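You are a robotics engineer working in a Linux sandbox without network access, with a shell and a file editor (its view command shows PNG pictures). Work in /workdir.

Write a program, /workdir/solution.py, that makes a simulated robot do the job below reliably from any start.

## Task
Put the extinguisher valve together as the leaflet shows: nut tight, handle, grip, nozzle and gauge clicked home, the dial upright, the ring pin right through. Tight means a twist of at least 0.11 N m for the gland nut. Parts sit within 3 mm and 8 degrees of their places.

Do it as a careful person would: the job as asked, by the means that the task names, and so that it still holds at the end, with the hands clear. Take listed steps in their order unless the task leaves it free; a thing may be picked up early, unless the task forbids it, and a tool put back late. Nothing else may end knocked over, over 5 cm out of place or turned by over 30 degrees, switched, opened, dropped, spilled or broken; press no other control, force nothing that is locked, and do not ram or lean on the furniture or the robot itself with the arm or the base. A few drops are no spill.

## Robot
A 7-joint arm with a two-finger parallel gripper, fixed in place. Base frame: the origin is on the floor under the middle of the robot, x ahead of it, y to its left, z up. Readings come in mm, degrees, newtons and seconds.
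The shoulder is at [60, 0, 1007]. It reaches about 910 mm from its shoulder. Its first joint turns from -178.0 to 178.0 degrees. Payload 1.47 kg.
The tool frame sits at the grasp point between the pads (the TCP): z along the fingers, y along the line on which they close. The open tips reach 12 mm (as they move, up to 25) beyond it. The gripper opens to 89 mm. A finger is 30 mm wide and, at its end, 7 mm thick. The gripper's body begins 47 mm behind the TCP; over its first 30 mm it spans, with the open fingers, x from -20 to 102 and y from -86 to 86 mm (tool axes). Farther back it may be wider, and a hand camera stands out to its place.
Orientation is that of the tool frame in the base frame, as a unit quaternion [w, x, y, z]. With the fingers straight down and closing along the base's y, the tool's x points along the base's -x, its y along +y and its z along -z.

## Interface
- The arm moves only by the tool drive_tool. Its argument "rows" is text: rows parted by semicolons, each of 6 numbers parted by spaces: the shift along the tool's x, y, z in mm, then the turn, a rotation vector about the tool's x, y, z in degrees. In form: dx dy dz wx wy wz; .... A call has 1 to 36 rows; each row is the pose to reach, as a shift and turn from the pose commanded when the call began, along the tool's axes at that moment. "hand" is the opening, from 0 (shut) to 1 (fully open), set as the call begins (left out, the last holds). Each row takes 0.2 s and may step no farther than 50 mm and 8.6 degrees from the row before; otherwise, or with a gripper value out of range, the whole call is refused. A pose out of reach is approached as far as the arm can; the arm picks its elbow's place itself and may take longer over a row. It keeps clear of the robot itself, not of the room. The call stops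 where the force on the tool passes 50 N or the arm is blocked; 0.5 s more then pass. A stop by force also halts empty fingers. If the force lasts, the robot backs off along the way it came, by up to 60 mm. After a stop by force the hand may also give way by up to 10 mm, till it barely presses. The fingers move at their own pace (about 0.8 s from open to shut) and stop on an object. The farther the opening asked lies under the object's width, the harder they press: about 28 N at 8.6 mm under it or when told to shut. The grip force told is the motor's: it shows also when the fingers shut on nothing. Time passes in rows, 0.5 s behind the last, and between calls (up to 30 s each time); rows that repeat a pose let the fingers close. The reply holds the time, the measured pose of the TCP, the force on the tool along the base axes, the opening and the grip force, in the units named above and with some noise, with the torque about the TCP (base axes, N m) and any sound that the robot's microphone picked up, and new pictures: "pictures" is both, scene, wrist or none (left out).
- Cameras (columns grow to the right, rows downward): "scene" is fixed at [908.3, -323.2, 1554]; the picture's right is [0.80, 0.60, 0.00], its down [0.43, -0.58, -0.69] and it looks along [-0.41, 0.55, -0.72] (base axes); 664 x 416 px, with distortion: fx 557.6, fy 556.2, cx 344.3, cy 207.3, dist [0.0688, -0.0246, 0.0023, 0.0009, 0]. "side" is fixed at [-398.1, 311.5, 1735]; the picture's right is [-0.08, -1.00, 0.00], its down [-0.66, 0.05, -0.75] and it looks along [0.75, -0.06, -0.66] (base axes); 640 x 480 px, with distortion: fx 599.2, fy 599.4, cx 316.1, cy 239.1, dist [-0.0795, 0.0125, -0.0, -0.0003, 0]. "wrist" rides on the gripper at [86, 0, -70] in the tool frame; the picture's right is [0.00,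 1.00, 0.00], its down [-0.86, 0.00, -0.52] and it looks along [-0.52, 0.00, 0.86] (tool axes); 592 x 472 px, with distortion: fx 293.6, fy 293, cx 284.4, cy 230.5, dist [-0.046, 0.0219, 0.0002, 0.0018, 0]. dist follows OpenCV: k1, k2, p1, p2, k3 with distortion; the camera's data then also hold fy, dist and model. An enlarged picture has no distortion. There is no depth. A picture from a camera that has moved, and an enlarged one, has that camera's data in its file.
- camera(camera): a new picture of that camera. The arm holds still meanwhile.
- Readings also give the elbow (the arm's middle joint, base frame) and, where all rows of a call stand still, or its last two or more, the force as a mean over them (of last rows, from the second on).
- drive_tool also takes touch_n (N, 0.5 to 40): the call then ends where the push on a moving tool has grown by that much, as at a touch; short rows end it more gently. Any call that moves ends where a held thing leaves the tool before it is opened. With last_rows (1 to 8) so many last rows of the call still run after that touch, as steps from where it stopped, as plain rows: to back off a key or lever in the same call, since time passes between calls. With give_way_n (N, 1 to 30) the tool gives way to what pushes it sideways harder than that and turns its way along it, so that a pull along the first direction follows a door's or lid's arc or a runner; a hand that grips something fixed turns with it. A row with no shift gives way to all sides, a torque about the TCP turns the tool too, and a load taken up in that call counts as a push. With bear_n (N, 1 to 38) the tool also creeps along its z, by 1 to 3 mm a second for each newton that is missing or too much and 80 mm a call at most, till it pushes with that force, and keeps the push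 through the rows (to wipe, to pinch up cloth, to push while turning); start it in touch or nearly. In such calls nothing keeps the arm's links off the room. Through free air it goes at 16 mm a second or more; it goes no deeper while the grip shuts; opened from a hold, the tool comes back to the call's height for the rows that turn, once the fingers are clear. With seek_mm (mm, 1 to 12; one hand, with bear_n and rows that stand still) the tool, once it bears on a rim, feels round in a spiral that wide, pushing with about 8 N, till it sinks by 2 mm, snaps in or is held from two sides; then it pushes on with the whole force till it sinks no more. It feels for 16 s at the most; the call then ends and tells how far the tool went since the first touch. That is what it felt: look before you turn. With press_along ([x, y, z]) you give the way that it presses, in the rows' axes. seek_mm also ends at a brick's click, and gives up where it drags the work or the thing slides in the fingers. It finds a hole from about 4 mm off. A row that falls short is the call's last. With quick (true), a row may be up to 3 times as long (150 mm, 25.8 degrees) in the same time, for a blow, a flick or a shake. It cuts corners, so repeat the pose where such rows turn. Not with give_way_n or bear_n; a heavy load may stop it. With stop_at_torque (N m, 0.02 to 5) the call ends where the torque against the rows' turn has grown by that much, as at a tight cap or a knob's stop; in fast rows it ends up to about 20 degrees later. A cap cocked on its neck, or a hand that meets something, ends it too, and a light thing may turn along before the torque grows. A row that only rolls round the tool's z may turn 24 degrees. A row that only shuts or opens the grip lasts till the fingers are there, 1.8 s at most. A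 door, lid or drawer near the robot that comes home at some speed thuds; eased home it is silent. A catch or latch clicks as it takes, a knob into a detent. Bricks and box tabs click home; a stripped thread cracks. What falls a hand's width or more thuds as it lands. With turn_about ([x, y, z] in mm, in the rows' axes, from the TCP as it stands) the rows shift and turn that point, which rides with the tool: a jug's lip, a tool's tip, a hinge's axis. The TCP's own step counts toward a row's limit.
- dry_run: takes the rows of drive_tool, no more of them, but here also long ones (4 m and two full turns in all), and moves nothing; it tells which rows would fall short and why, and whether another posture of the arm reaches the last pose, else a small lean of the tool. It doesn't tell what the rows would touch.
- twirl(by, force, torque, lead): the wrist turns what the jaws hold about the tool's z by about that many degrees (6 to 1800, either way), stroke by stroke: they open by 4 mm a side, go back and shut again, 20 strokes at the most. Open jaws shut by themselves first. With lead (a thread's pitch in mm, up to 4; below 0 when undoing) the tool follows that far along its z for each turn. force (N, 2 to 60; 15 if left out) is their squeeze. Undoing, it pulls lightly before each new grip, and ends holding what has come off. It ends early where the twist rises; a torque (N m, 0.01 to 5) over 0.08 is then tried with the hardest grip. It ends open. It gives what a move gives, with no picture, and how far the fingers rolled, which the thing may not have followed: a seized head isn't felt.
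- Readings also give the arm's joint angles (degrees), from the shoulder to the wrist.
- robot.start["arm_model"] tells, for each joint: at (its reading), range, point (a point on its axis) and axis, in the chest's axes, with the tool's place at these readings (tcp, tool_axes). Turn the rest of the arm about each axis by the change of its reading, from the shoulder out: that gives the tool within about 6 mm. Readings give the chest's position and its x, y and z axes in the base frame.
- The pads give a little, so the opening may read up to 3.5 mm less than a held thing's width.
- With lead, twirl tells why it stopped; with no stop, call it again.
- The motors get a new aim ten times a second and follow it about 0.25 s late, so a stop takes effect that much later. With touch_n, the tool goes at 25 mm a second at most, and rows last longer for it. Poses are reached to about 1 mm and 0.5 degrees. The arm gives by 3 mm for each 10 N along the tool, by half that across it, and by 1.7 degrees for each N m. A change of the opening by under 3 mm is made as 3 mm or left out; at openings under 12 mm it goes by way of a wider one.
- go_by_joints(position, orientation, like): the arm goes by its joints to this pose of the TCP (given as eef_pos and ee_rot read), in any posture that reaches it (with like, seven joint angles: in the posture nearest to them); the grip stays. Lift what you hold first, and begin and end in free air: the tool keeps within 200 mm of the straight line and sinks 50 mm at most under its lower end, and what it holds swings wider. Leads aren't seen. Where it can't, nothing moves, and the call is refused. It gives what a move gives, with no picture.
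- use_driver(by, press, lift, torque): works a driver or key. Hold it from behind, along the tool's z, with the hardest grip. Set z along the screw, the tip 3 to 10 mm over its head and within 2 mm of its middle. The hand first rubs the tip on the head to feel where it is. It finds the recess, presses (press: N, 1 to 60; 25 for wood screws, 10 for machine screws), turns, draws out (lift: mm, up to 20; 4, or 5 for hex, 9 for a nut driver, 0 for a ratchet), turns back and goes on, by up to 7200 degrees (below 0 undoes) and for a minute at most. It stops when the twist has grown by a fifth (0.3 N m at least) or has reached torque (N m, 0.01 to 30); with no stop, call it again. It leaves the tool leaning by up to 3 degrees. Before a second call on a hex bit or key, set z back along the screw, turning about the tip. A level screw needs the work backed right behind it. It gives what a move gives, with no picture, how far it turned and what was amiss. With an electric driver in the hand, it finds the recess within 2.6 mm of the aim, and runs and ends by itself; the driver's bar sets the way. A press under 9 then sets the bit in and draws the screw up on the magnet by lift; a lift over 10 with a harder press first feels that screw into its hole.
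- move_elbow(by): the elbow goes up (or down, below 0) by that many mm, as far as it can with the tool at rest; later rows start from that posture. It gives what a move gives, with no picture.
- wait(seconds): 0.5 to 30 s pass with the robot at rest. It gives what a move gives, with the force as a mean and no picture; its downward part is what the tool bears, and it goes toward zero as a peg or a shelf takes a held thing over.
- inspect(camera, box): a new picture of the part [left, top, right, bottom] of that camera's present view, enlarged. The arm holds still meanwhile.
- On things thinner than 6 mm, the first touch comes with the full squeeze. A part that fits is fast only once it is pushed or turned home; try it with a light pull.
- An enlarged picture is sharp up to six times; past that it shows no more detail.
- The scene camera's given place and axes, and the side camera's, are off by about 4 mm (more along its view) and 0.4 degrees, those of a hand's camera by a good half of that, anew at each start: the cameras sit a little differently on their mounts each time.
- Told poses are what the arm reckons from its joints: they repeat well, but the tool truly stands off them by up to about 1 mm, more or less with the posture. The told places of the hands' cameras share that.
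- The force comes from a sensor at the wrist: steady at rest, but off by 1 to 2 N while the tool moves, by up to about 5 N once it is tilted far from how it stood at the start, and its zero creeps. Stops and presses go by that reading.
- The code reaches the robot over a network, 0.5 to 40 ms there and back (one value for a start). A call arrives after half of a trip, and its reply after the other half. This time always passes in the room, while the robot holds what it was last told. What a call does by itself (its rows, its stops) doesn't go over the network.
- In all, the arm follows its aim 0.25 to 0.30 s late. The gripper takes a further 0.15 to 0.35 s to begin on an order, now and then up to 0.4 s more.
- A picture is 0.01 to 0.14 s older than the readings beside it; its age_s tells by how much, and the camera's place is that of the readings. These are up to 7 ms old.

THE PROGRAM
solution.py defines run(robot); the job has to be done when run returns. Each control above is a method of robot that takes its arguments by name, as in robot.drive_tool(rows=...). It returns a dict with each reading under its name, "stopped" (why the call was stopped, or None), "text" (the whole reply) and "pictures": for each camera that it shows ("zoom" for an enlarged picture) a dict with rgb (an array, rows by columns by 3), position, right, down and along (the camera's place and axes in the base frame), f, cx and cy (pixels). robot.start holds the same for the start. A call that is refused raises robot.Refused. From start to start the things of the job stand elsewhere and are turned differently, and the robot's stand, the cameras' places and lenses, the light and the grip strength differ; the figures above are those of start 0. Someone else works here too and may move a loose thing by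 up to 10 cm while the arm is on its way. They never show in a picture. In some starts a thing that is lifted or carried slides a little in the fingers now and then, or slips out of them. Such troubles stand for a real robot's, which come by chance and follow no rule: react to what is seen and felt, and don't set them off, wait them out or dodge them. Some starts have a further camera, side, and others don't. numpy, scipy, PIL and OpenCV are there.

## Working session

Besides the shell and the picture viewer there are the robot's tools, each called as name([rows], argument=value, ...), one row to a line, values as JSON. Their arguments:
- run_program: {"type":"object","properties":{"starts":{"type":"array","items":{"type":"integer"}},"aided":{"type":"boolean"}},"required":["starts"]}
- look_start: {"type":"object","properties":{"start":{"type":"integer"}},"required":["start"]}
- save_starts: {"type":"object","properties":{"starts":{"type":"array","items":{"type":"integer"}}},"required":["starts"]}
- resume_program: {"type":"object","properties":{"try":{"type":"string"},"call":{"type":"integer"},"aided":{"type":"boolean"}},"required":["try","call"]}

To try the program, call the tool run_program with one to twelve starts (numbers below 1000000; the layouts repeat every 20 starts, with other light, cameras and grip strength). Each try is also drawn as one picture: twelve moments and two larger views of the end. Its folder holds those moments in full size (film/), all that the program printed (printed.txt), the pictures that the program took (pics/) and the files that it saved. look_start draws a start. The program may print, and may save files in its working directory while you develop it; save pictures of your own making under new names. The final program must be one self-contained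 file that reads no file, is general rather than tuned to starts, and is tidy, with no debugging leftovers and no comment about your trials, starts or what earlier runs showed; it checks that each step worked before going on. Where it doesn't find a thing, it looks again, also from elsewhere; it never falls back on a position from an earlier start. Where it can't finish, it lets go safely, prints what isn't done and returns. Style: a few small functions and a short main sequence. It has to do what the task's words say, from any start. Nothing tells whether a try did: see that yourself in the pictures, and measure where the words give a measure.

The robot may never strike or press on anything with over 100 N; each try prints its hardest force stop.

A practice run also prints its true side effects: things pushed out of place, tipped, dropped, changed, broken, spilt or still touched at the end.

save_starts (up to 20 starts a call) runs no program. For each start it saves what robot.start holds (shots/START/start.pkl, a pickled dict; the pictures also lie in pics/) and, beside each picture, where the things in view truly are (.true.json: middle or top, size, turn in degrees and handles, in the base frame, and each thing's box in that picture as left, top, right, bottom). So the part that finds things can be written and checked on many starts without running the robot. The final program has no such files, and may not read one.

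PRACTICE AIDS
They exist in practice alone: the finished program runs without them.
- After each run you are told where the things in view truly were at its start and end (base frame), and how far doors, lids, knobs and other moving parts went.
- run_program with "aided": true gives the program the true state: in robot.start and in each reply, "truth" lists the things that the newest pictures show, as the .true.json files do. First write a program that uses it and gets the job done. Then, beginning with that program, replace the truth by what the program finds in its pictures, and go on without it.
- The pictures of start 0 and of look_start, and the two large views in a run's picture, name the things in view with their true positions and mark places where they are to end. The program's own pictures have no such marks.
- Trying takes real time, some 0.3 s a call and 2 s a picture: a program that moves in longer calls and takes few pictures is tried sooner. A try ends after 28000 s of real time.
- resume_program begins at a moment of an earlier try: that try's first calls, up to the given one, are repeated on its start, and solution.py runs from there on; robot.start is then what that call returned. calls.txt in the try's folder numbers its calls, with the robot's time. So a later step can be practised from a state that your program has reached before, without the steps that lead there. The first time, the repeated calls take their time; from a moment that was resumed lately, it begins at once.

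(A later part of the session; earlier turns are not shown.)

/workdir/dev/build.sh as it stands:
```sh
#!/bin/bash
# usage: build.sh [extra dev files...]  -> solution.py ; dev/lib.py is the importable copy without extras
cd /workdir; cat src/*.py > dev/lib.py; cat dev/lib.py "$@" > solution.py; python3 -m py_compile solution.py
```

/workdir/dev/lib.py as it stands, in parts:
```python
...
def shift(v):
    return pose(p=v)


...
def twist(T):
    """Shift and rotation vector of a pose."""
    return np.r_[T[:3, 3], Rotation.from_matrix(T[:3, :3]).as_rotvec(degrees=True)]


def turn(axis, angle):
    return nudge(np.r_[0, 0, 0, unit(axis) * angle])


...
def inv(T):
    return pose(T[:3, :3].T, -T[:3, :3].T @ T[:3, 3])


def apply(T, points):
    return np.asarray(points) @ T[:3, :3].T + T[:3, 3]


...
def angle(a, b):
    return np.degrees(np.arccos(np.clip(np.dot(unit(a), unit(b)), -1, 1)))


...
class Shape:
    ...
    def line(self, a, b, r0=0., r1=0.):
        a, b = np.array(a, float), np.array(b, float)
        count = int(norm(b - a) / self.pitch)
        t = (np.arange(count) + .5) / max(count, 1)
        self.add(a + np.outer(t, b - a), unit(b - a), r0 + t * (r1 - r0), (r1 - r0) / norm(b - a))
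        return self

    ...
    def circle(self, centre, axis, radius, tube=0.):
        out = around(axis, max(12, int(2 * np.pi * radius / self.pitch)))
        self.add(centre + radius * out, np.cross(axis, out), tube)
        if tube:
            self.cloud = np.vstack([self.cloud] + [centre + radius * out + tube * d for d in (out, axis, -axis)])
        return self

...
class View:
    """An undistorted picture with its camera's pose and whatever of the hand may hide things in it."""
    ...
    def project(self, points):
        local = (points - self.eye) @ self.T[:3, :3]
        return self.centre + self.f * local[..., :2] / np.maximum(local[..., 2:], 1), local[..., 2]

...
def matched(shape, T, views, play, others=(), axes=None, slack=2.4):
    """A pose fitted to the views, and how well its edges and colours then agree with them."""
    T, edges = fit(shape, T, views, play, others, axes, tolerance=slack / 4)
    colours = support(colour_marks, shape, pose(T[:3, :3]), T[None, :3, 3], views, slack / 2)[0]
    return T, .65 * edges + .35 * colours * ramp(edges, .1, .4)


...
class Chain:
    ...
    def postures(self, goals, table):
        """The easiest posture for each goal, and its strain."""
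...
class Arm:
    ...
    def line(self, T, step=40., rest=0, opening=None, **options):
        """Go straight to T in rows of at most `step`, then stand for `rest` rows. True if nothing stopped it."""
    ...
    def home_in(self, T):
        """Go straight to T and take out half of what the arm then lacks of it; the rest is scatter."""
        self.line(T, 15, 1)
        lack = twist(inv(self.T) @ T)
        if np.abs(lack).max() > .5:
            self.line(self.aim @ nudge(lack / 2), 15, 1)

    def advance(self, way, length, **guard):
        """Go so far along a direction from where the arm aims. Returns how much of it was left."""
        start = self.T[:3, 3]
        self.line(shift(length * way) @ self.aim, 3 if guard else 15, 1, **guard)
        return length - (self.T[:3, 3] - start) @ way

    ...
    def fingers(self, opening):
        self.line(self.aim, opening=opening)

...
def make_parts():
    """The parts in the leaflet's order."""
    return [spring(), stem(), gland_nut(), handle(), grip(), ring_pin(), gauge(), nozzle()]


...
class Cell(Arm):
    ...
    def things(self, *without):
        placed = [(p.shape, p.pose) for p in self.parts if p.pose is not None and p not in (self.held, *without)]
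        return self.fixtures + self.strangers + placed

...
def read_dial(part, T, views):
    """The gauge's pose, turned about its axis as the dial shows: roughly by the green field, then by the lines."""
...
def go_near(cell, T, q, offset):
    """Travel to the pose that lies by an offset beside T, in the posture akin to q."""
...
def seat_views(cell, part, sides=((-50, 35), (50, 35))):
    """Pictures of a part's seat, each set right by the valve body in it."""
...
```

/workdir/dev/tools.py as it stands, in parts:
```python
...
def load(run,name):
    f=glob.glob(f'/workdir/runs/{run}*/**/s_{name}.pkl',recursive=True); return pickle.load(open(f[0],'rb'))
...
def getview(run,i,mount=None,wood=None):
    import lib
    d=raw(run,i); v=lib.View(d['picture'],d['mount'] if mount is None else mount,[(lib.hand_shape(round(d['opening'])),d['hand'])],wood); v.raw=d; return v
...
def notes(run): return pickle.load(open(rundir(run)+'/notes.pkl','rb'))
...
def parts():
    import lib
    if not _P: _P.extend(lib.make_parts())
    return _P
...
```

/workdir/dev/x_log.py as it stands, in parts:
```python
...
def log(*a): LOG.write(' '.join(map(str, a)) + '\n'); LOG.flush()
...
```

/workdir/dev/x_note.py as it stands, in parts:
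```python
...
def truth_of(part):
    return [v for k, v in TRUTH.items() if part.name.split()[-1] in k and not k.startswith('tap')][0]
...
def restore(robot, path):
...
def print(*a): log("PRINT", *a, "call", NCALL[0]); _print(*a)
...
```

View /workdir/v/b.png

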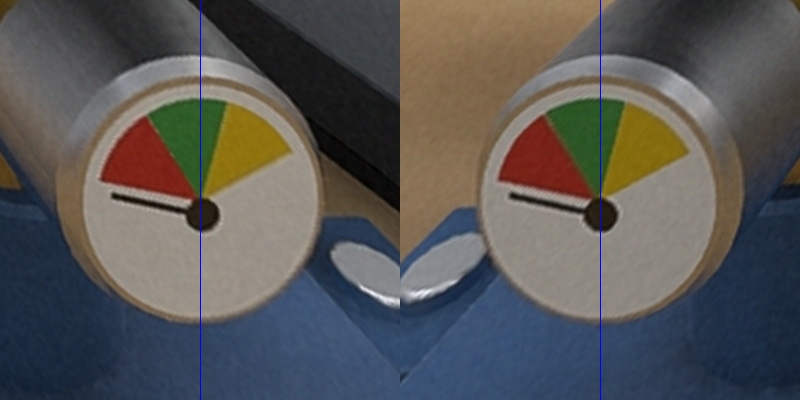

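View /workdir/v/a.png

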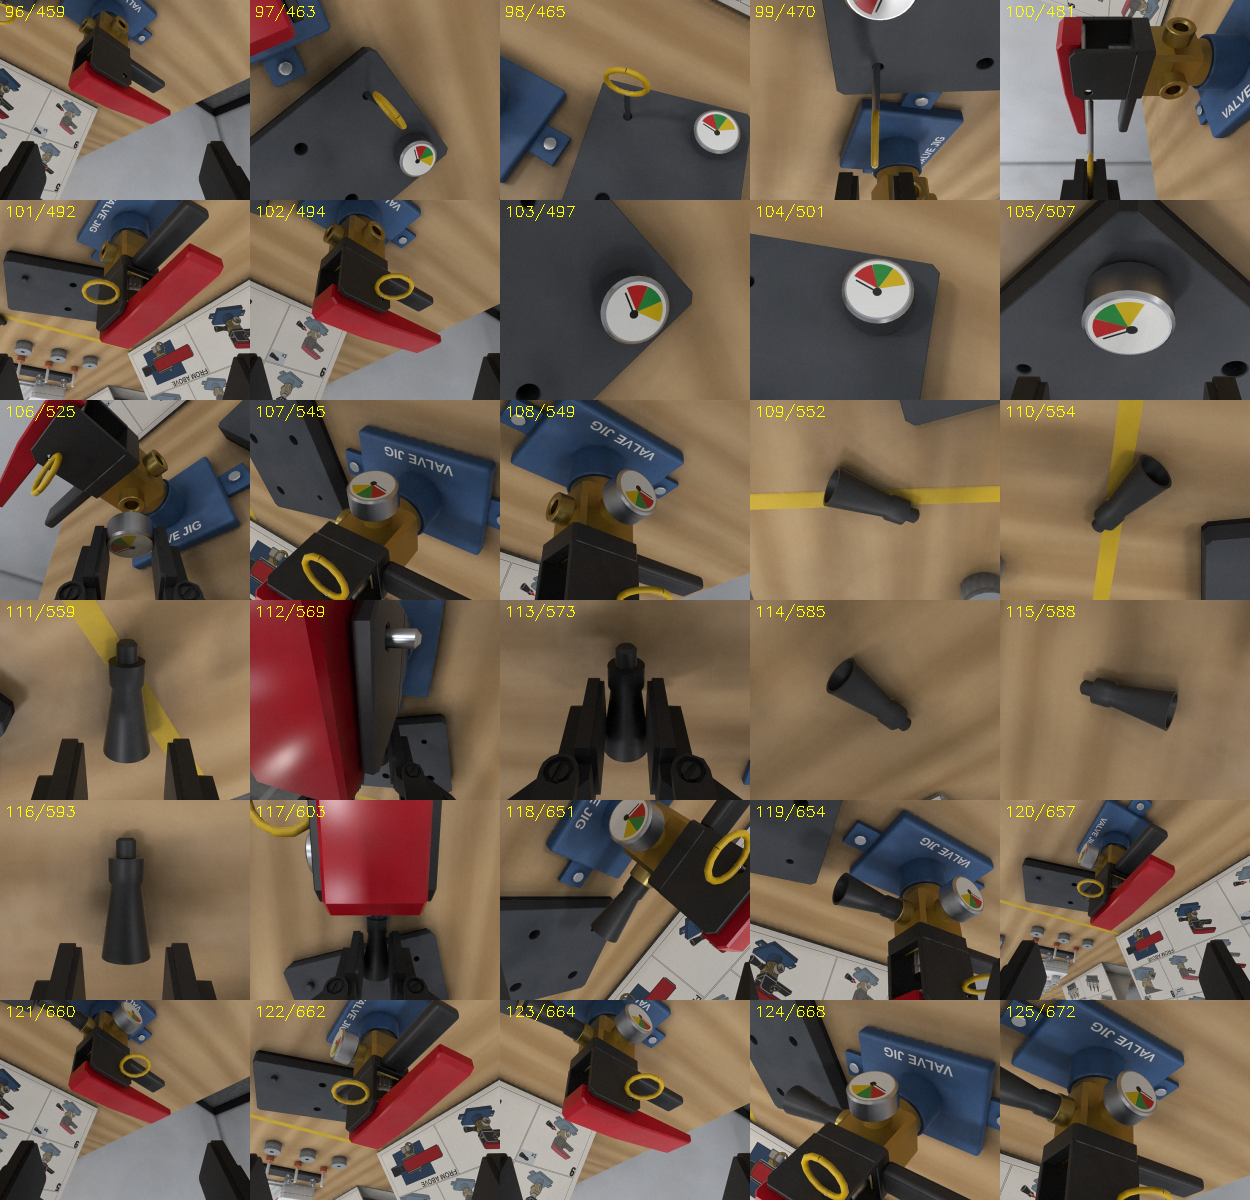

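```bash
cd /workdir; sed -n '/^CHECKPOINT gauge 288/,/^CHECKPOINT nozzle 338/p' runs/038_start64/log.txt | tail -22 | cut -c1-150; cat > dev/e19.py <<'EOF'
def run(robot):
    import traceback
    cell = restore(robot, "/workdir/runs/038_start64/c_338.pkl")
    G = cell.parts[6]; home = G.seating.poses[1]; grasp = G.seating.grasp
    def roll():
        views = seat_views(cell, G)
        T, s = matched(G.shape, home, views, (2, 2, 2, 3, 3, 3), cell.things(G))
        r = [twist(inv(home) @ read_dial(G, T, [v])).round(1) for v in views]; log("ROLL", s, r)
        return read_dial(G, T, views)
    try:
        for by in (10, -12):
            T = roll()
            H = home @ turn(Z, twist(inv(home) @ T)[5])
            cell.fingers(39)
            go_near(cell, H @ grasp, G.seating.postures[1], -30 * (H @ grasp)[:3, 2])
            cell.home_in(H @ grasp @ shift(-30 * Z))
            cell.advance((H @ grasp)[:3, 2], 30, touch_n=4)
            cell.fingers(0)
            t0, A = np.array(cell.reading["torque"]), cell.aim
            for k in np.linspace(0, by, 6)[1:]:
                cell.line(home @ turn(Z, k) @ inv(home) @ A, rest=2)
                log("turn", k, "torque", (np.array(cell.reading["torque"]) - t0) @ home[:3, :3], truth_of(G)["foot_top_z"])
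            cell.line(cell.T, opening=39); cell.advance(cell.T[:3, 2], -40)
        roll()
    except Exception: log("CRASH", traceback.format_exc()[-900:])
EOF
bash dev/build.sh dev/x_log.py dev/x_note.py dev/e19.py
```

```text
    320 [drive] t=682.9 r=563 [ -7.8 -54.3  64.7] w 29.6 F [ -1.6 -19.4   4.3] | [  0. -33.  61.] 90/-90.0 tool [ 9.2  0.8 20.9]   
    321 [drive] t=684.1 r=564 [ -8.  -54.1  64.6] w 29.6 F [ -2.  -22.6   4.4] | [  0. -33.  61.] 90/-90.0 tool [ 9.1  1.  20.8]   
    322 [drive] t=685.3 r=566 [ -8.  -53.9  64.7] w 29.6 F [ -2.  -26.9   4.9] | [  0. -33.  61.] 90/-90.0 tool [ 9.   0.9 20.7]   
    323 [drive] t=686.5 r=567 [ -8.  -53.8  64.7] w 29.6 F [ -1.6 -28.8   4.3] | [  0. -33.  61.] 90/-90.0 tool [ 9.   1.  20.6]   
    324 [drive] t=687.6 r=568 [ -7.6 -52.1  64.8] w 29.6 F [ -1.4 -29.7   2.8] | [  0. -32.  61.] 90/-89.0 tool [ 8.8  0.7 19.9]   
    325 [drive] t=688.8 r=570 [ -7.7 -49.1  65.1] w 29.1 F [ -1.1 -28.5   1.1] | [  0. -32.  61.] 90/-90.0 tool [ 6.5  0.5 18. ] snap  
    326 [drive] t=689.6 r=571 [ -7.7 -49.1  65.1] w 29.1 F [ 0.2 -1.4 -1. ] | [  0. -32.  61.] 90/-90.0 tool [ 6.4  0.5 18. ]   
  pressed -3.6 clicked call 326
    327 [drive] t=691.0 r=571 [ -7.7 -49.1  65.1] w 38.1 F [ 0.4 -0.5 -0.6] | [  0. -32.  61.] 90/-90.0   
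    328 [drive] t=692.4 r=572 [-32.3 -76.6  79.4] w 38.1 F [ 0.5 -0.4 -0.4] | [  0. -32.  61.] 90/-90.0   
    329 [drive] t=693.9 r=573 [ -55.1 -142.9  154.3] w 38.1 F [ 0.4 -0.5 -0.4] | [  0. -32.  61.] 90/-90.0   
    330 [go_by] t=695.5 r=574 [-94.2 -93.  149.6] w 38.1 F [ 0.5 -0.6 -0.5] | [  0. -32.  61.] 90/-90.0   
    331 [drive] t=696.6 r=574 [-94.2 -92.6 103.8] w 38.1 F [ 0.6 -0.6 -0.4] | [  0. -32.  61.] 90/-90.0   
    332 [drive] t=698.4 r=575 [-93.9 -92.5 104.1] w 88.3 F [ 0.4 -0.8 -0.5] | [  0. -32.  61.] 90/-90.0   
    333 [picture 67]
    334 [drive] t=700.0 r=577 [-93.5 -93.1 205.2] w 88.3 F [ 0.4 -0.7 -0.9] | [  0. -32.  61.] 90/-90.0   
    335 [go_by] t=702.1 r=578 [ -19.2 -188.4  118.2] w 88.3 F [-0.3 -0.3 -0.2] | [  0. -32.  61.] 90/-90.0   
    336 [go_by] t=704.3 r=579 [ 35.9 -94.8 167.6] w 88.3 F [ 0.2 -0.5 -0.1] | [  0. -32.  61.] 90/-90.0   
    337 [drive] t=705.1 r=579 [ 35.7 -95.7 156.2] w 88.3 F [ 0.4 -0.7 -0.1] | [  0. -32.  61.] 90/-90.0   
    338 [picture 68]
  final gauge p68 0.93 moved [ 0.  -0.1  0.2] turn [-0.  -0.2  0.3] err [ 0.  -0.3  0.8] tilt 90/90
CHECKPOINT nozzle 338
```

resume_program(try="038_start64", call=338, aided=true)

```text
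start 64: the program ran to its end; ended at 800 s after 62 calls; force stops 0; side effects: none; picture: runs/050_start64/film.png
truly, at the start (base frame, mm): valve spring middle [645.0, -178.0, 762.0], turned 61.0 degrees; valve stem middle [464.0, -183.0, 772.0], turned -22.0 degrees; ring pin middle [575.0, -297.0, 791.0], turned -90.0 degrees; gland nut middle [512.0, -234.0, 758.0], turned 166.0 degrees; carrying handle middle [673.0, -49.0, 769.0], turned 160.0 degrees; squeeze grip middle [517.0, 16.0, 758.0], turned -37.0 degrees; pressure gauge middle [741.0, -469.0, 762.0], turned -30.0 degrees; nozzle middle [548.0, -443.0, 759.0], turned 61.0 degrees; valve parts holder middle [513.0, -328.0, 762.0], turned -90.0 degrees
truly, at the end (base frame, mm): ring pin middle [576.0, -173.0, 870.0], turned -90.0 degrees; gland nut middle [587.0, -185.0, 848.0], turned 167.0 degrees; carrying handle middle [588.0, -152.0, 855.0], turned -91.0 degrees; squeeze grip middle [587.0, -155.0, 882.0], turned -91.0 degrees; pressure gauge middle [555.0, -185.0, 811.0], turned -90.0 degrees; nozzle middle [548.0, -443.0, 759.0], turned 61.0 degrees; valve parts holder middle [513.0, -328.0, 763.0], turned -91.0 degrees; tap bonnet middle [567.0, -545.0, 759.0], turned 90.0 degrees; leaflet middle [876.0, -206.0, 883.0], turned -95.0 degrees; tap bonnet middle [637.0, -545.0, 759.0], turned 90.0 degrees; tap bonnet middle [707.0, -545.0, 759.0], turned 90.0 degrees
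```

```bash
cd /workdir && grep -v "go_by\|picture" runs/050_start64/log.txt | cut -c1-170 | sed -n 1,75p
```

```text
    339 [drive] t=707.1 r=49 [ 36.  -95.9 167.2] w 88.3 F [ 0.1 -0.3  0. ] | [258. -39.   9.] 86/61.0   
    341 [drive] t=711.1 r=51 [-57.6 -52.8 164.1] w 88.3 F [ 0.1 -0.4 -0.1] | [258. -39.   9.] 86/61.0   
    343 [drive] t=712.1 r=52 [-57.9 -52.9 184.9] w 88.3 F [-0.  -0.2 -0.2] | [258. -39.   9.] 86/61.0   
    345 [drive] t=716.2 r=53 [ 36.1 -95.2 156.3] w 88.3 F [ 0.1 -0.8 -0.3] | [258. -39.   9.] 86/61.0   
ROLL 0.8897928451669628 [array([ 0. ,  0.1, -0. ,  0. , -0.3, -2.3]), array([ 0. ,  0.1, -0.1,  0. , -0.3,  3.7])]
    347 [drive] t=718.2 r=55 [ 36.2 -95.4 155.1] w 39.2 F [ 0.3 -0.3 -0.1] | [258. -39.   9.] 86/61.0   
    348 [drive] t=719.1 r=55 [ 35.9 -95.3 179.2] w 39.2 F [ 0.1 -0.4 -0.1] | [258. -39.   9.] 86/61.0   
    352 [drive] t=730.9 r=60 [-26.3 -74.1  72.9] w 39.2 F [ 0.3 -0.6 -0.4] | [258. -39.   9.] 86/61.0   
    353 [drive] t=731.9 r=60 [-26.4 -74.2  72.9] w 39.2 F [ 0.3 -0.7 -0.4] | [258. -39.   9.] 86/61.0   
    354 [drive] t=734.7 r=62 [ -7.1 -52.9  63.6] w 39.2 F [ 0.1 -0.4 -0.3] | [258. -39.   9.] 86/61.0   
    355 [drive] t=735.9 r=62 [ -7.  -52.9  63.9] w 29.6 F [ 0.4 -0.6  0.1] | [258. -39.   9.] 86/61.0   
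    356 [drive] t=737.1 r=63 [ -6.8 -52.9  63.7] w 29.6 F [ 1.3 -0.3  0.2] | [258. -39.   9.] 86/61.0   
turn 2.0 torque [-0.1   0.07 -0.51] [795.0, 827.0]
    357 [drive] t=738.3 r=64 [ -6.3 -52.7  63.6] w 29.6 F [3.2 0.8 0. ] | [258. -39.   9.] 86/61.0   
turn 4.0 torque [-0.05  0.08 -0.5 ] [795.0, 827.0]
    358 [drive] t=739.5 r=65 [ -6.2 -52.7  63.3] w 30.1 F [ 3.5  0.9 -0.5] | [258. -39.   9.] 86/61.0   
turn 6.0 torque [ 0.    0.   -0.44] [795.0, 827.0]
    359 [drive] t=740.6 r=66 [ -6.3 -52.7  63.1] w 30.1 F [ 2.9  0.8 -0.5] | [258. -39.   9.] 86/61.0   
turn 8.0 torque [-0.02  0.05 -0.44] [795.0, 827.0]
    360 [drive] t=741.8 r=67 [ -7.  -52.7  62.7] w 30.1 F [ 2.7  0.5 -0.2] | [258. -39.   9.] 86/61.0   
turn 10.0 torque [-0.07  0.04 -0.38] [795.0, 827.0]
    361 [drive] t=743.2 r=68 [ -7.  -52.7  62.8] w 39.2 F [ 0.4 -0.8 -0.5] | [258. -39.   9.] 86/61.0   
    362 [drive] t=744.6 r=68 [-34.4 -81.1  70.5] w 39.2 F [ 0.4 -0.5 -0.7] | [258. -39.   9.] 86/61.0   
    363 [drive] t=746.2 r=69 [ -43.8 -109.1  165.1] w 39.2 F [ 0.6 -0.8 -0.5] | [258. -39.   9.] 86/61.0   
    365 [drive] t=748.8 r=70 [-93.7 -92.6 104.4] w 39.2 F [ 0.2 -0.6 -0.5] | [258. -39.   9.] 86/61.0   
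    366 [drive] t=750.4 r=71 [-93.6 -92.9 104.3] w 88.8 F [ 0.4 -0.6 -0.7] | [258. -39.   9.] 86/61.0   
    368 [drive] t=752.2 r=72 [-93.9 -92.4 204.8] w 88.8 F [ 0.5 -0.6 -0.7] | [258. -39.   9.] 86/61.0   
    372 [drive] t=758.2 r=75 [ 35.5 -95.6 156.1] w 88.8 F [ 0.3 -0.4 -0.1] | [258. -39.   9.] 86/61.0   
ROLL 0.9360777331768781 [array([ 0.1,  0.1,  0.1,  0. , -0.1, -4.8]), array([ 0.1,  0.1,  0.1,  0. , -0.1,  3.7])]
    374 [drive] t=760.3 r=76 [ 35.6 -95.7 156.4] w 38.7 F [ 0.3 -0.4 -0.1] | [258. -39.   9.] 86/61.0   
    375 [drive] t=761.1 r=77 [ 36.2 -95.6 178.4] w 38.7 F [ 0.2 -0.7 -0. ] | [258. -39.   9.] 86/61.0   
    379 [drive] t=773.2 r=81 [-26.3 -73.3  72.5] w 38.7 F [ 0.5 -0.8 -0.5] | [258. -39.   9.] 86/61.0   
    380 [drive] t=774.2 r=82 [-26.3 -73.4  72.4] w 38.7 F [ 0.4 -0.8 -0.5] | [258. -39.   9.] 86/61.0   
    381 [drive] t=775.2 r=82 [-25.7 -74.7  72.2] w 38.7 F [ 0.5 -0.8 -0.5] | [258. -39.   9.] 86/61.0   
    382 [drive] t=778.0 r=83 [ -6.8 -53.   63.4] w 38.7 F [ 0.4 -0.7 -0.5] | [258. -39.   9.] 86/61.0   
    383 [drive] t=779.1 r=84 [ -6.7 -53.1  63.8] w 29.6 F [ 0.4 -0.9  0.2] | [258. -39.   9.] 86/61.0   
    384 [drive] t=780.3 r=85 [ -6.6 -53.1  64. ] w 29.6 F [ 0.3 -0.3 -0.1] | [258. -39.   9.] 86/61.0   
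turn -2.4 torque [0.01 0.03 0.27] [795.0, 827.0]
    385 [drive] t=781.5 r=86 [ -6.1 -53.   64.2] w 29.1 F [ 1.5 -1.1 -0.5] | [258. -39.   9.] 86/61.0   
turn -4.8 torque [-0.13  0.06  0.29] [795.0, 827.0]
    386 [drive] t=782.7 r=87 [ -6.3 -53.   64.7] w 29.6 F [ 1.1 -1.9 -0.3] | [258. -39.   9.] 86/61.0   
turn -7.199999999999999 torque [-0.02 -0.04  0.38] [795.0, 827.0]
    387 [drive] t=783.9 r=88 [ -6. -53.  65.] w 29.6 F [ 0.2 -1.1 -1. ] | [258. -39.   9.] 86/61.0   
turn -9.6 torque [0.02 0.07 0.48] [795.0, 827.0]
    388 [drive] t=785.1 r=89 [ -5.3 -53.   64.7] w 29.6 F [ 0.7 -0.3 -1.2] | [258. -39.   9.] 86/61.0   
turn -12.0 torque [-0.06  0.06  0.28] [795.0, 827.0]
    389 [drive] t=786.4 r=90 [ -5.3 -52.5  64.4] w 39.2 F [ 0.3 -0.8 -0.4] | [258. -39.   9.] 86/61.0   
    390 [drive] t=787.8 r=90 [-27.8 -80.6  81.3] w 39.2 F [ 0.3 -0.7 -0.3] | [258. -39.   9.] 86/61.0   
    391 [drive] t=789.2 r=91 [ -38.  -109.5  148.1] w 39.2 F [ 0.2 -0.7 -0.3] | [258. -39.   9.] 86/61.0   
    393 [drive] t=791.6 r=92 [-93.7 -92.4 104.7] w 39.2 F [ 0.5 -0.9 -0.3] | [258. -39.   9.] 86/61.0   
    394 [drive] t=793.0 r=92 [-94.  -92.5 104.5] w 88.8 F [ 0.5 -0.8 -0.4] | [258. -39.   9.] 86/61.0   
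    396 [drive] t=794.7 r=94 [-93.6 -92.4 205.4] w 88.8 F [ 0.3 -0.7 -0.5] | [258. -39.   9.] 86/61.0   
    399 [drive] t=799.8 r=96 [ 35.5 -95.6 156.2] w 88.8 F [ 0.3 -0.4  0.1] | [258. -39.   9.] 86/61.0   
ROLL 0.9339671745245484 [array([ 0.1,  0.1,  0.1, -0. , -0.1, -5.5]), array([ 0.1,  0.2,  0.1, -0. , -0.1,  3.6])]
```

```bash
cd /workdir && cat > dev/t42.py <<'EOF'
"""t42.py: trace the dial through the pictures of 049/134"""
from tools import *
from lib import *
import json
P=make_parts(); G=P[6]
p=sorted(glob.glob('/workdir/runs/049_start134/pics/*_zoom.png'),key=lambda f:int(f.split('/')[-1].split('_')[0]))
I=pickle.load(open(glob.glob('/workdir/runs/01[56]_start14/s_all.pkl')[0],'rb')); V=I['valve'] if isinstance(I,dict) else I[1]
def view(k):
    f=p[k]; j=json.load(open(f[:-3]+'json')); j['rgb']=cv2.imread(f)[...,::-1].copy(); j.pop('dist',None); return View(j)
def hd(T): return np.degrees(np.arctan2(T[1,0],T[0,0]))
def find(T,v,spread=12):
    best=None
    for a in range(-spread,spread+1,4):
        for b in range(-spread,spread+1,4):
            U,s=matched(G.shape,shift(v.T[:3,:2]@[a,b])@T,[v],(4,4,4,.5,.5,.5))
            if best is None or s>best[1]: best=U,s
    return best
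ims=[]
def tile(T,v):
    g=np.stack(np.meshgrid(np.linspace(-20,20,240),np.linspace(20,-20,240)),-1).reshape(-1,2)
    uv=v.project(apply(T,25*Z)+g@T[:3,:2].T)[0].reshape(240,240,2).astype(np.float32)
    im=cv2.remap(v.rgb,uv,None,cv2.INTER_CUBIC); im[:,120]=(0,0,255); ims.append(im)
B=shift([629,212,759.5])@turn(Z,-30)
for k in (103,104,105):
    v=view(k); U,s=find(B,v); R=read_dial(G,U,[v]); print(k,'%.2f'%s,'view %d'%angle(v.eye-apply(U,25*Z),U[:3,2]),'yaw %.1f'%hd(R)); tile(U,v)
H=V@G.seat
for k,T in ((106,V@shift(-17*Y)@G.seat),(107,H),(108,H),(124,H),(125,H)):
    v=view(k); U,s=find(T,v); R=read_dial(G,U,[v]); print(k,'%.2f'%s,'view %d'%angle(v.eye-apply(U,25*Z),U[:3,2]),twist(inv(T)@R).round(1)); tile(U,v)
cv2.imwrite('/workdir/v/b.png',np.vstack([np.hstack(ims[:4]),np.hstack(ims[4:])])[...,::-1])
EOF
dev/py dev/t42.py; awk '{printf "%s:%s:%s ", $1,$2,substr($4,1,3)}' runs/049_start134/calls.txt | tr ' ' '\n' | sed -n '455,505p' | tr '\n' ' '
```

```text
103 0.92 view 25 yaw -28.7
104 0.97 view 25 yaw -29.9
105 0.96 view 47 yaw -30.2
106 0.77 view 58 [-3.9 -1.1 -1.   0.  -0.   6.7]
107 0.80 view 50 [ 0.4  1.8 -4.3  0.   0.  10. ]
108 0.80 view 52 [-0.6  1.3 -3.3  0.  -0.   6.3]
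124 0.81 view 51 [ 0.1  1.6 -4.5  0.   0.   9.9]
125 0.78 view 52 [-0.6  1.3 -3.   0.  -0.   6.1]
455:907.8:dri 456:908.8:dri 457:910.8:go_ 458:912.9:go_ 459:915.0:dri 460:915.0:ins 461:916.2:dri 462:917.1:dri 463:919.9:dri 464:921.2:dri 465:922.4:dri 466:924.6:dri 467:926.8:go_ 468:929.0:dri 469:930.3:dri 470:931.8:dri 471:933.7:dri 472:936.1:dri 473:940.0:dri 474:946.9:dri 475:947.8:dri 476:947.9:ins 477:948.9:dri 478:949.9:dri 479:951.8:dri 480:953.0:dri 481:954.1:dri 482:955.3:dri 483:956.5:dri 484:957.6:dri 485:958.8:dri 486:959.9:dri 487:960.6:dri 488:961.9:dri 489:963.3:dri 490:965.2:dri 491:967.0:go_ 492:968.9:go_ 493:970.9:go_ 494:971.8:dri 495:973.2:dri 496:973.2:ins 497:974.7:dri 498:980.2:go_ 499:981.3:dri 500:981.4:ins 501:986.8:go_ 502:986.8:ins 503:992.4:go_ 504:992.4:ins 505:995.5:dri 
```

View /workdir/v/b.png

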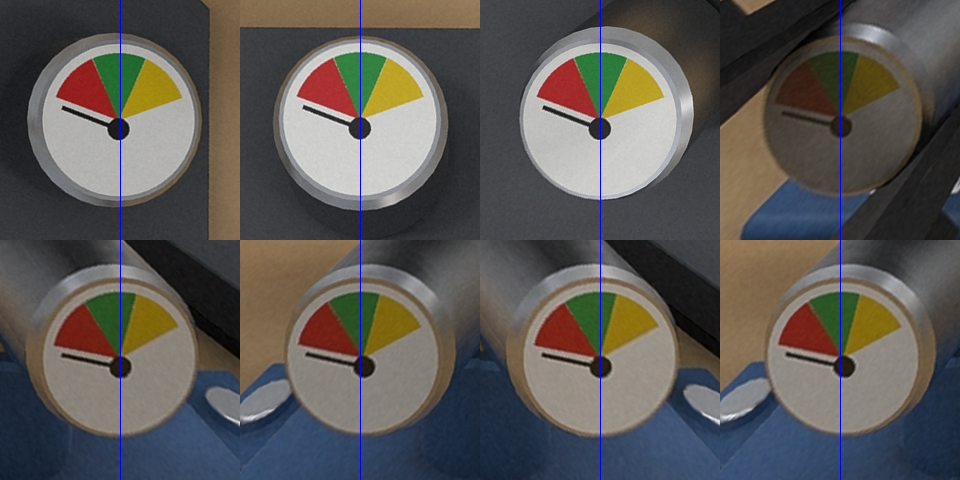

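```bash
cd /workdir && cat > /tmp/t.py <<'EOF'
from tools import *
from lib import *
G=make_parts()[6]; ims=[]
for run,what in (((31,8),'inhand'),((31,9),'pregrasp'),((36,41),'pregrasp')):
    m=[n for n in notes(run) if n['part']==6 and n['what']==what][-1]
    v=getview(run,m['pic'],None,m['wood']); T=read_dial(G,m['T'],[v]); print(angle(v.eye-apply(T,25*Z),T[:3,2]))
    g=np.stack(np.meshgrid(np.linspace(-16,16,481),np.linspace(16,-16,481)),-1).reshape(-1,2)
    uv=v.project(apply(T,25*Z)+g@T[:3,:2].T)[0].reshape(481,481,2).astype(np.float32)
    im=cv2.remap(v.rgb,uv,None,cv2.INTER_CUBIC)
    for e in G.edges:
        if e[2]>24.9: cv2.circle(im,(int(round(240+15*e[0])),int(round(240-15*e[1]))),1,(0,0,255),-1)
    im[240,::6]=im[::6,240]=(0,255,255); ims.append(im)
cv2.imwrite('/workdir/v/b.png',np.hstack(ims)[...,::-1])
EOF
dev/py /tmp/t.py; sed -n 1,60p dev/t11.py | cut -c1-240
```

```text
1.5861370933957561
import sys,time; sys.path.insert(0,'/workdir/dev')
from tools import *
from lib import *
import os
def stocked(i):
    f=f'/workdir/v/stock{i}.pkl'
    if not os.path.exists(f):
        cell,vs,truth=offline(i);find_fixtures(cell,vs);take_stock(cell,vs);d={}
        for p in cell.parts:
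            c=[v for k,v in truth.items() if p.name.split()[-1] in k and not k.startswith('tap')][0]['centre']
            g=min(p.guesses,key=lambda g:norm(g.middle-c));d[p.name]=g.pose,g.rest
        pickle.dump(dict(parts=d,valve=cell.valve,outline=cell.outline,fixtures=[T for _,T in cell.fixtures],strangers=[T for _,T in cell.strangers]),open(f,'wb'))
    I=pickle.load(open(f,'rb'));cell=Cell(FakeRobot(i));cell.valve,cell.outline=I['valve'],I['outline']
    cell.fixtures=list(zip((BODY,LEAFLET,HOLDER),I['fixtures']));cell.strangers=[(BONNET.shape,T) for T in I['strangers']]
    for p in cell.parts: p.pose,p.rest=I['parts'][p.name]
    return cell
def desc(pl): return '-' if not pl else '%.1f(%d,%d)'%(pl.cost,*[angle((U@pl.grasp)[:3,2],-Z) for U in pl.poses])
if __name__=='__main__':
  for i in map(int,sys.argv[1:]):
    cell=stocked(i);t=time.time();o='%2d'%i
    for p in cell.parts:
        here,seat=Site(cell,p,p.pose),Site(cell,p,cell.valve@p.seat,1.5*p.clicks*cell.way(p))
        pl=best_hold(here,seat,True);o+='|%s %s'%(p.name.split()[-1][:3],desc(pl))
        if not pl or pl.cost>9: o+=' S'+desc(best_stopover(cell,p,here,seat))
        p.pose=cell.valve@shift(p.settles*p.way)@p.seat;p.home=True
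    print(o,'%ds'%(time.time()-t),flush=True)Traceback (most recent call last):
  File "/tmp/t.py", line 10, in <module>
    for e in G.edges:
             ^^^^^^^
AttributeError: 'Part' object has no attribute 'edges'
```

View /workdir/v/b.png

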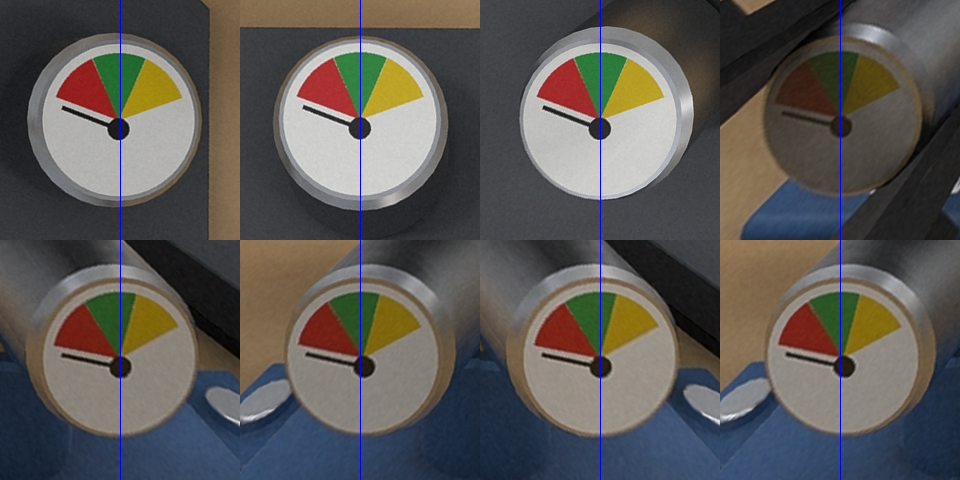

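```bash
cd /workdir && sed -i 's/G.edges/G.shape.edges/' /tmp/t.py && dev/py /tmp/t.py
```

```text
1.5861370933957561
10.342641456046634
2.5449063480549627
```

View /workdir/v/b.png

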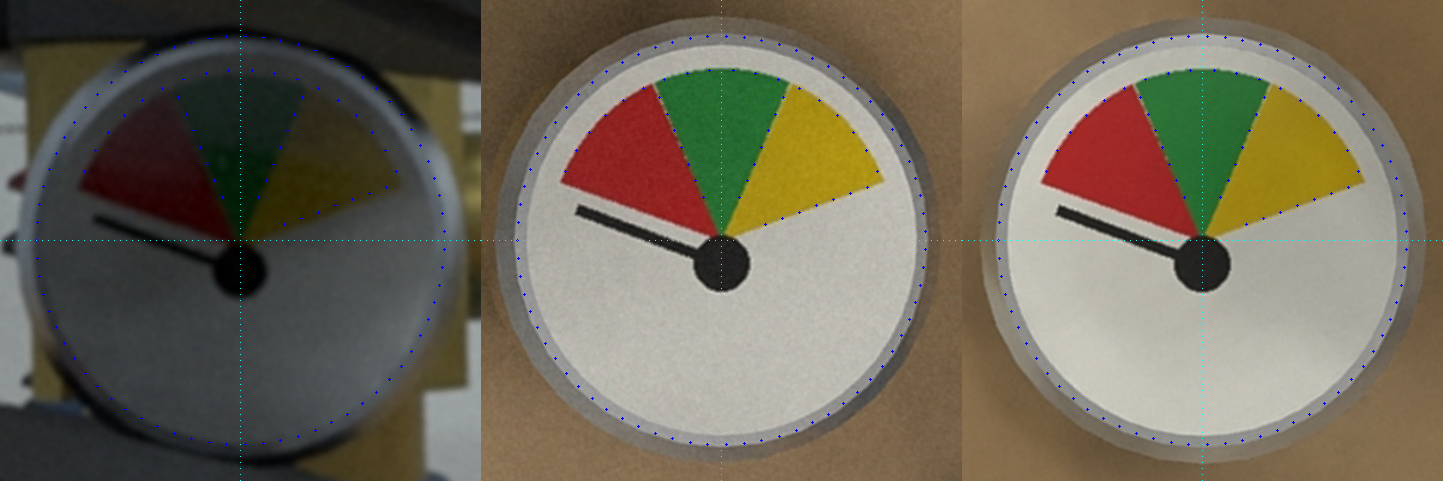

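```bash
cd /workdir; ls; wc -l src/*
```

```text
__pycache__
dev
pics
runs
shots
solution.py
src
start0
v
  244 src/1_geometry.py
  138 src/2_models.py
  252 src/3_vision.py
  185 src/4_arm.py
  178 src/5_parts.py
  122 src/6_cell.py
  236 src/7_find.py
  122 src/8_plan.py
  328 src/9_job.py
 1805 total
```

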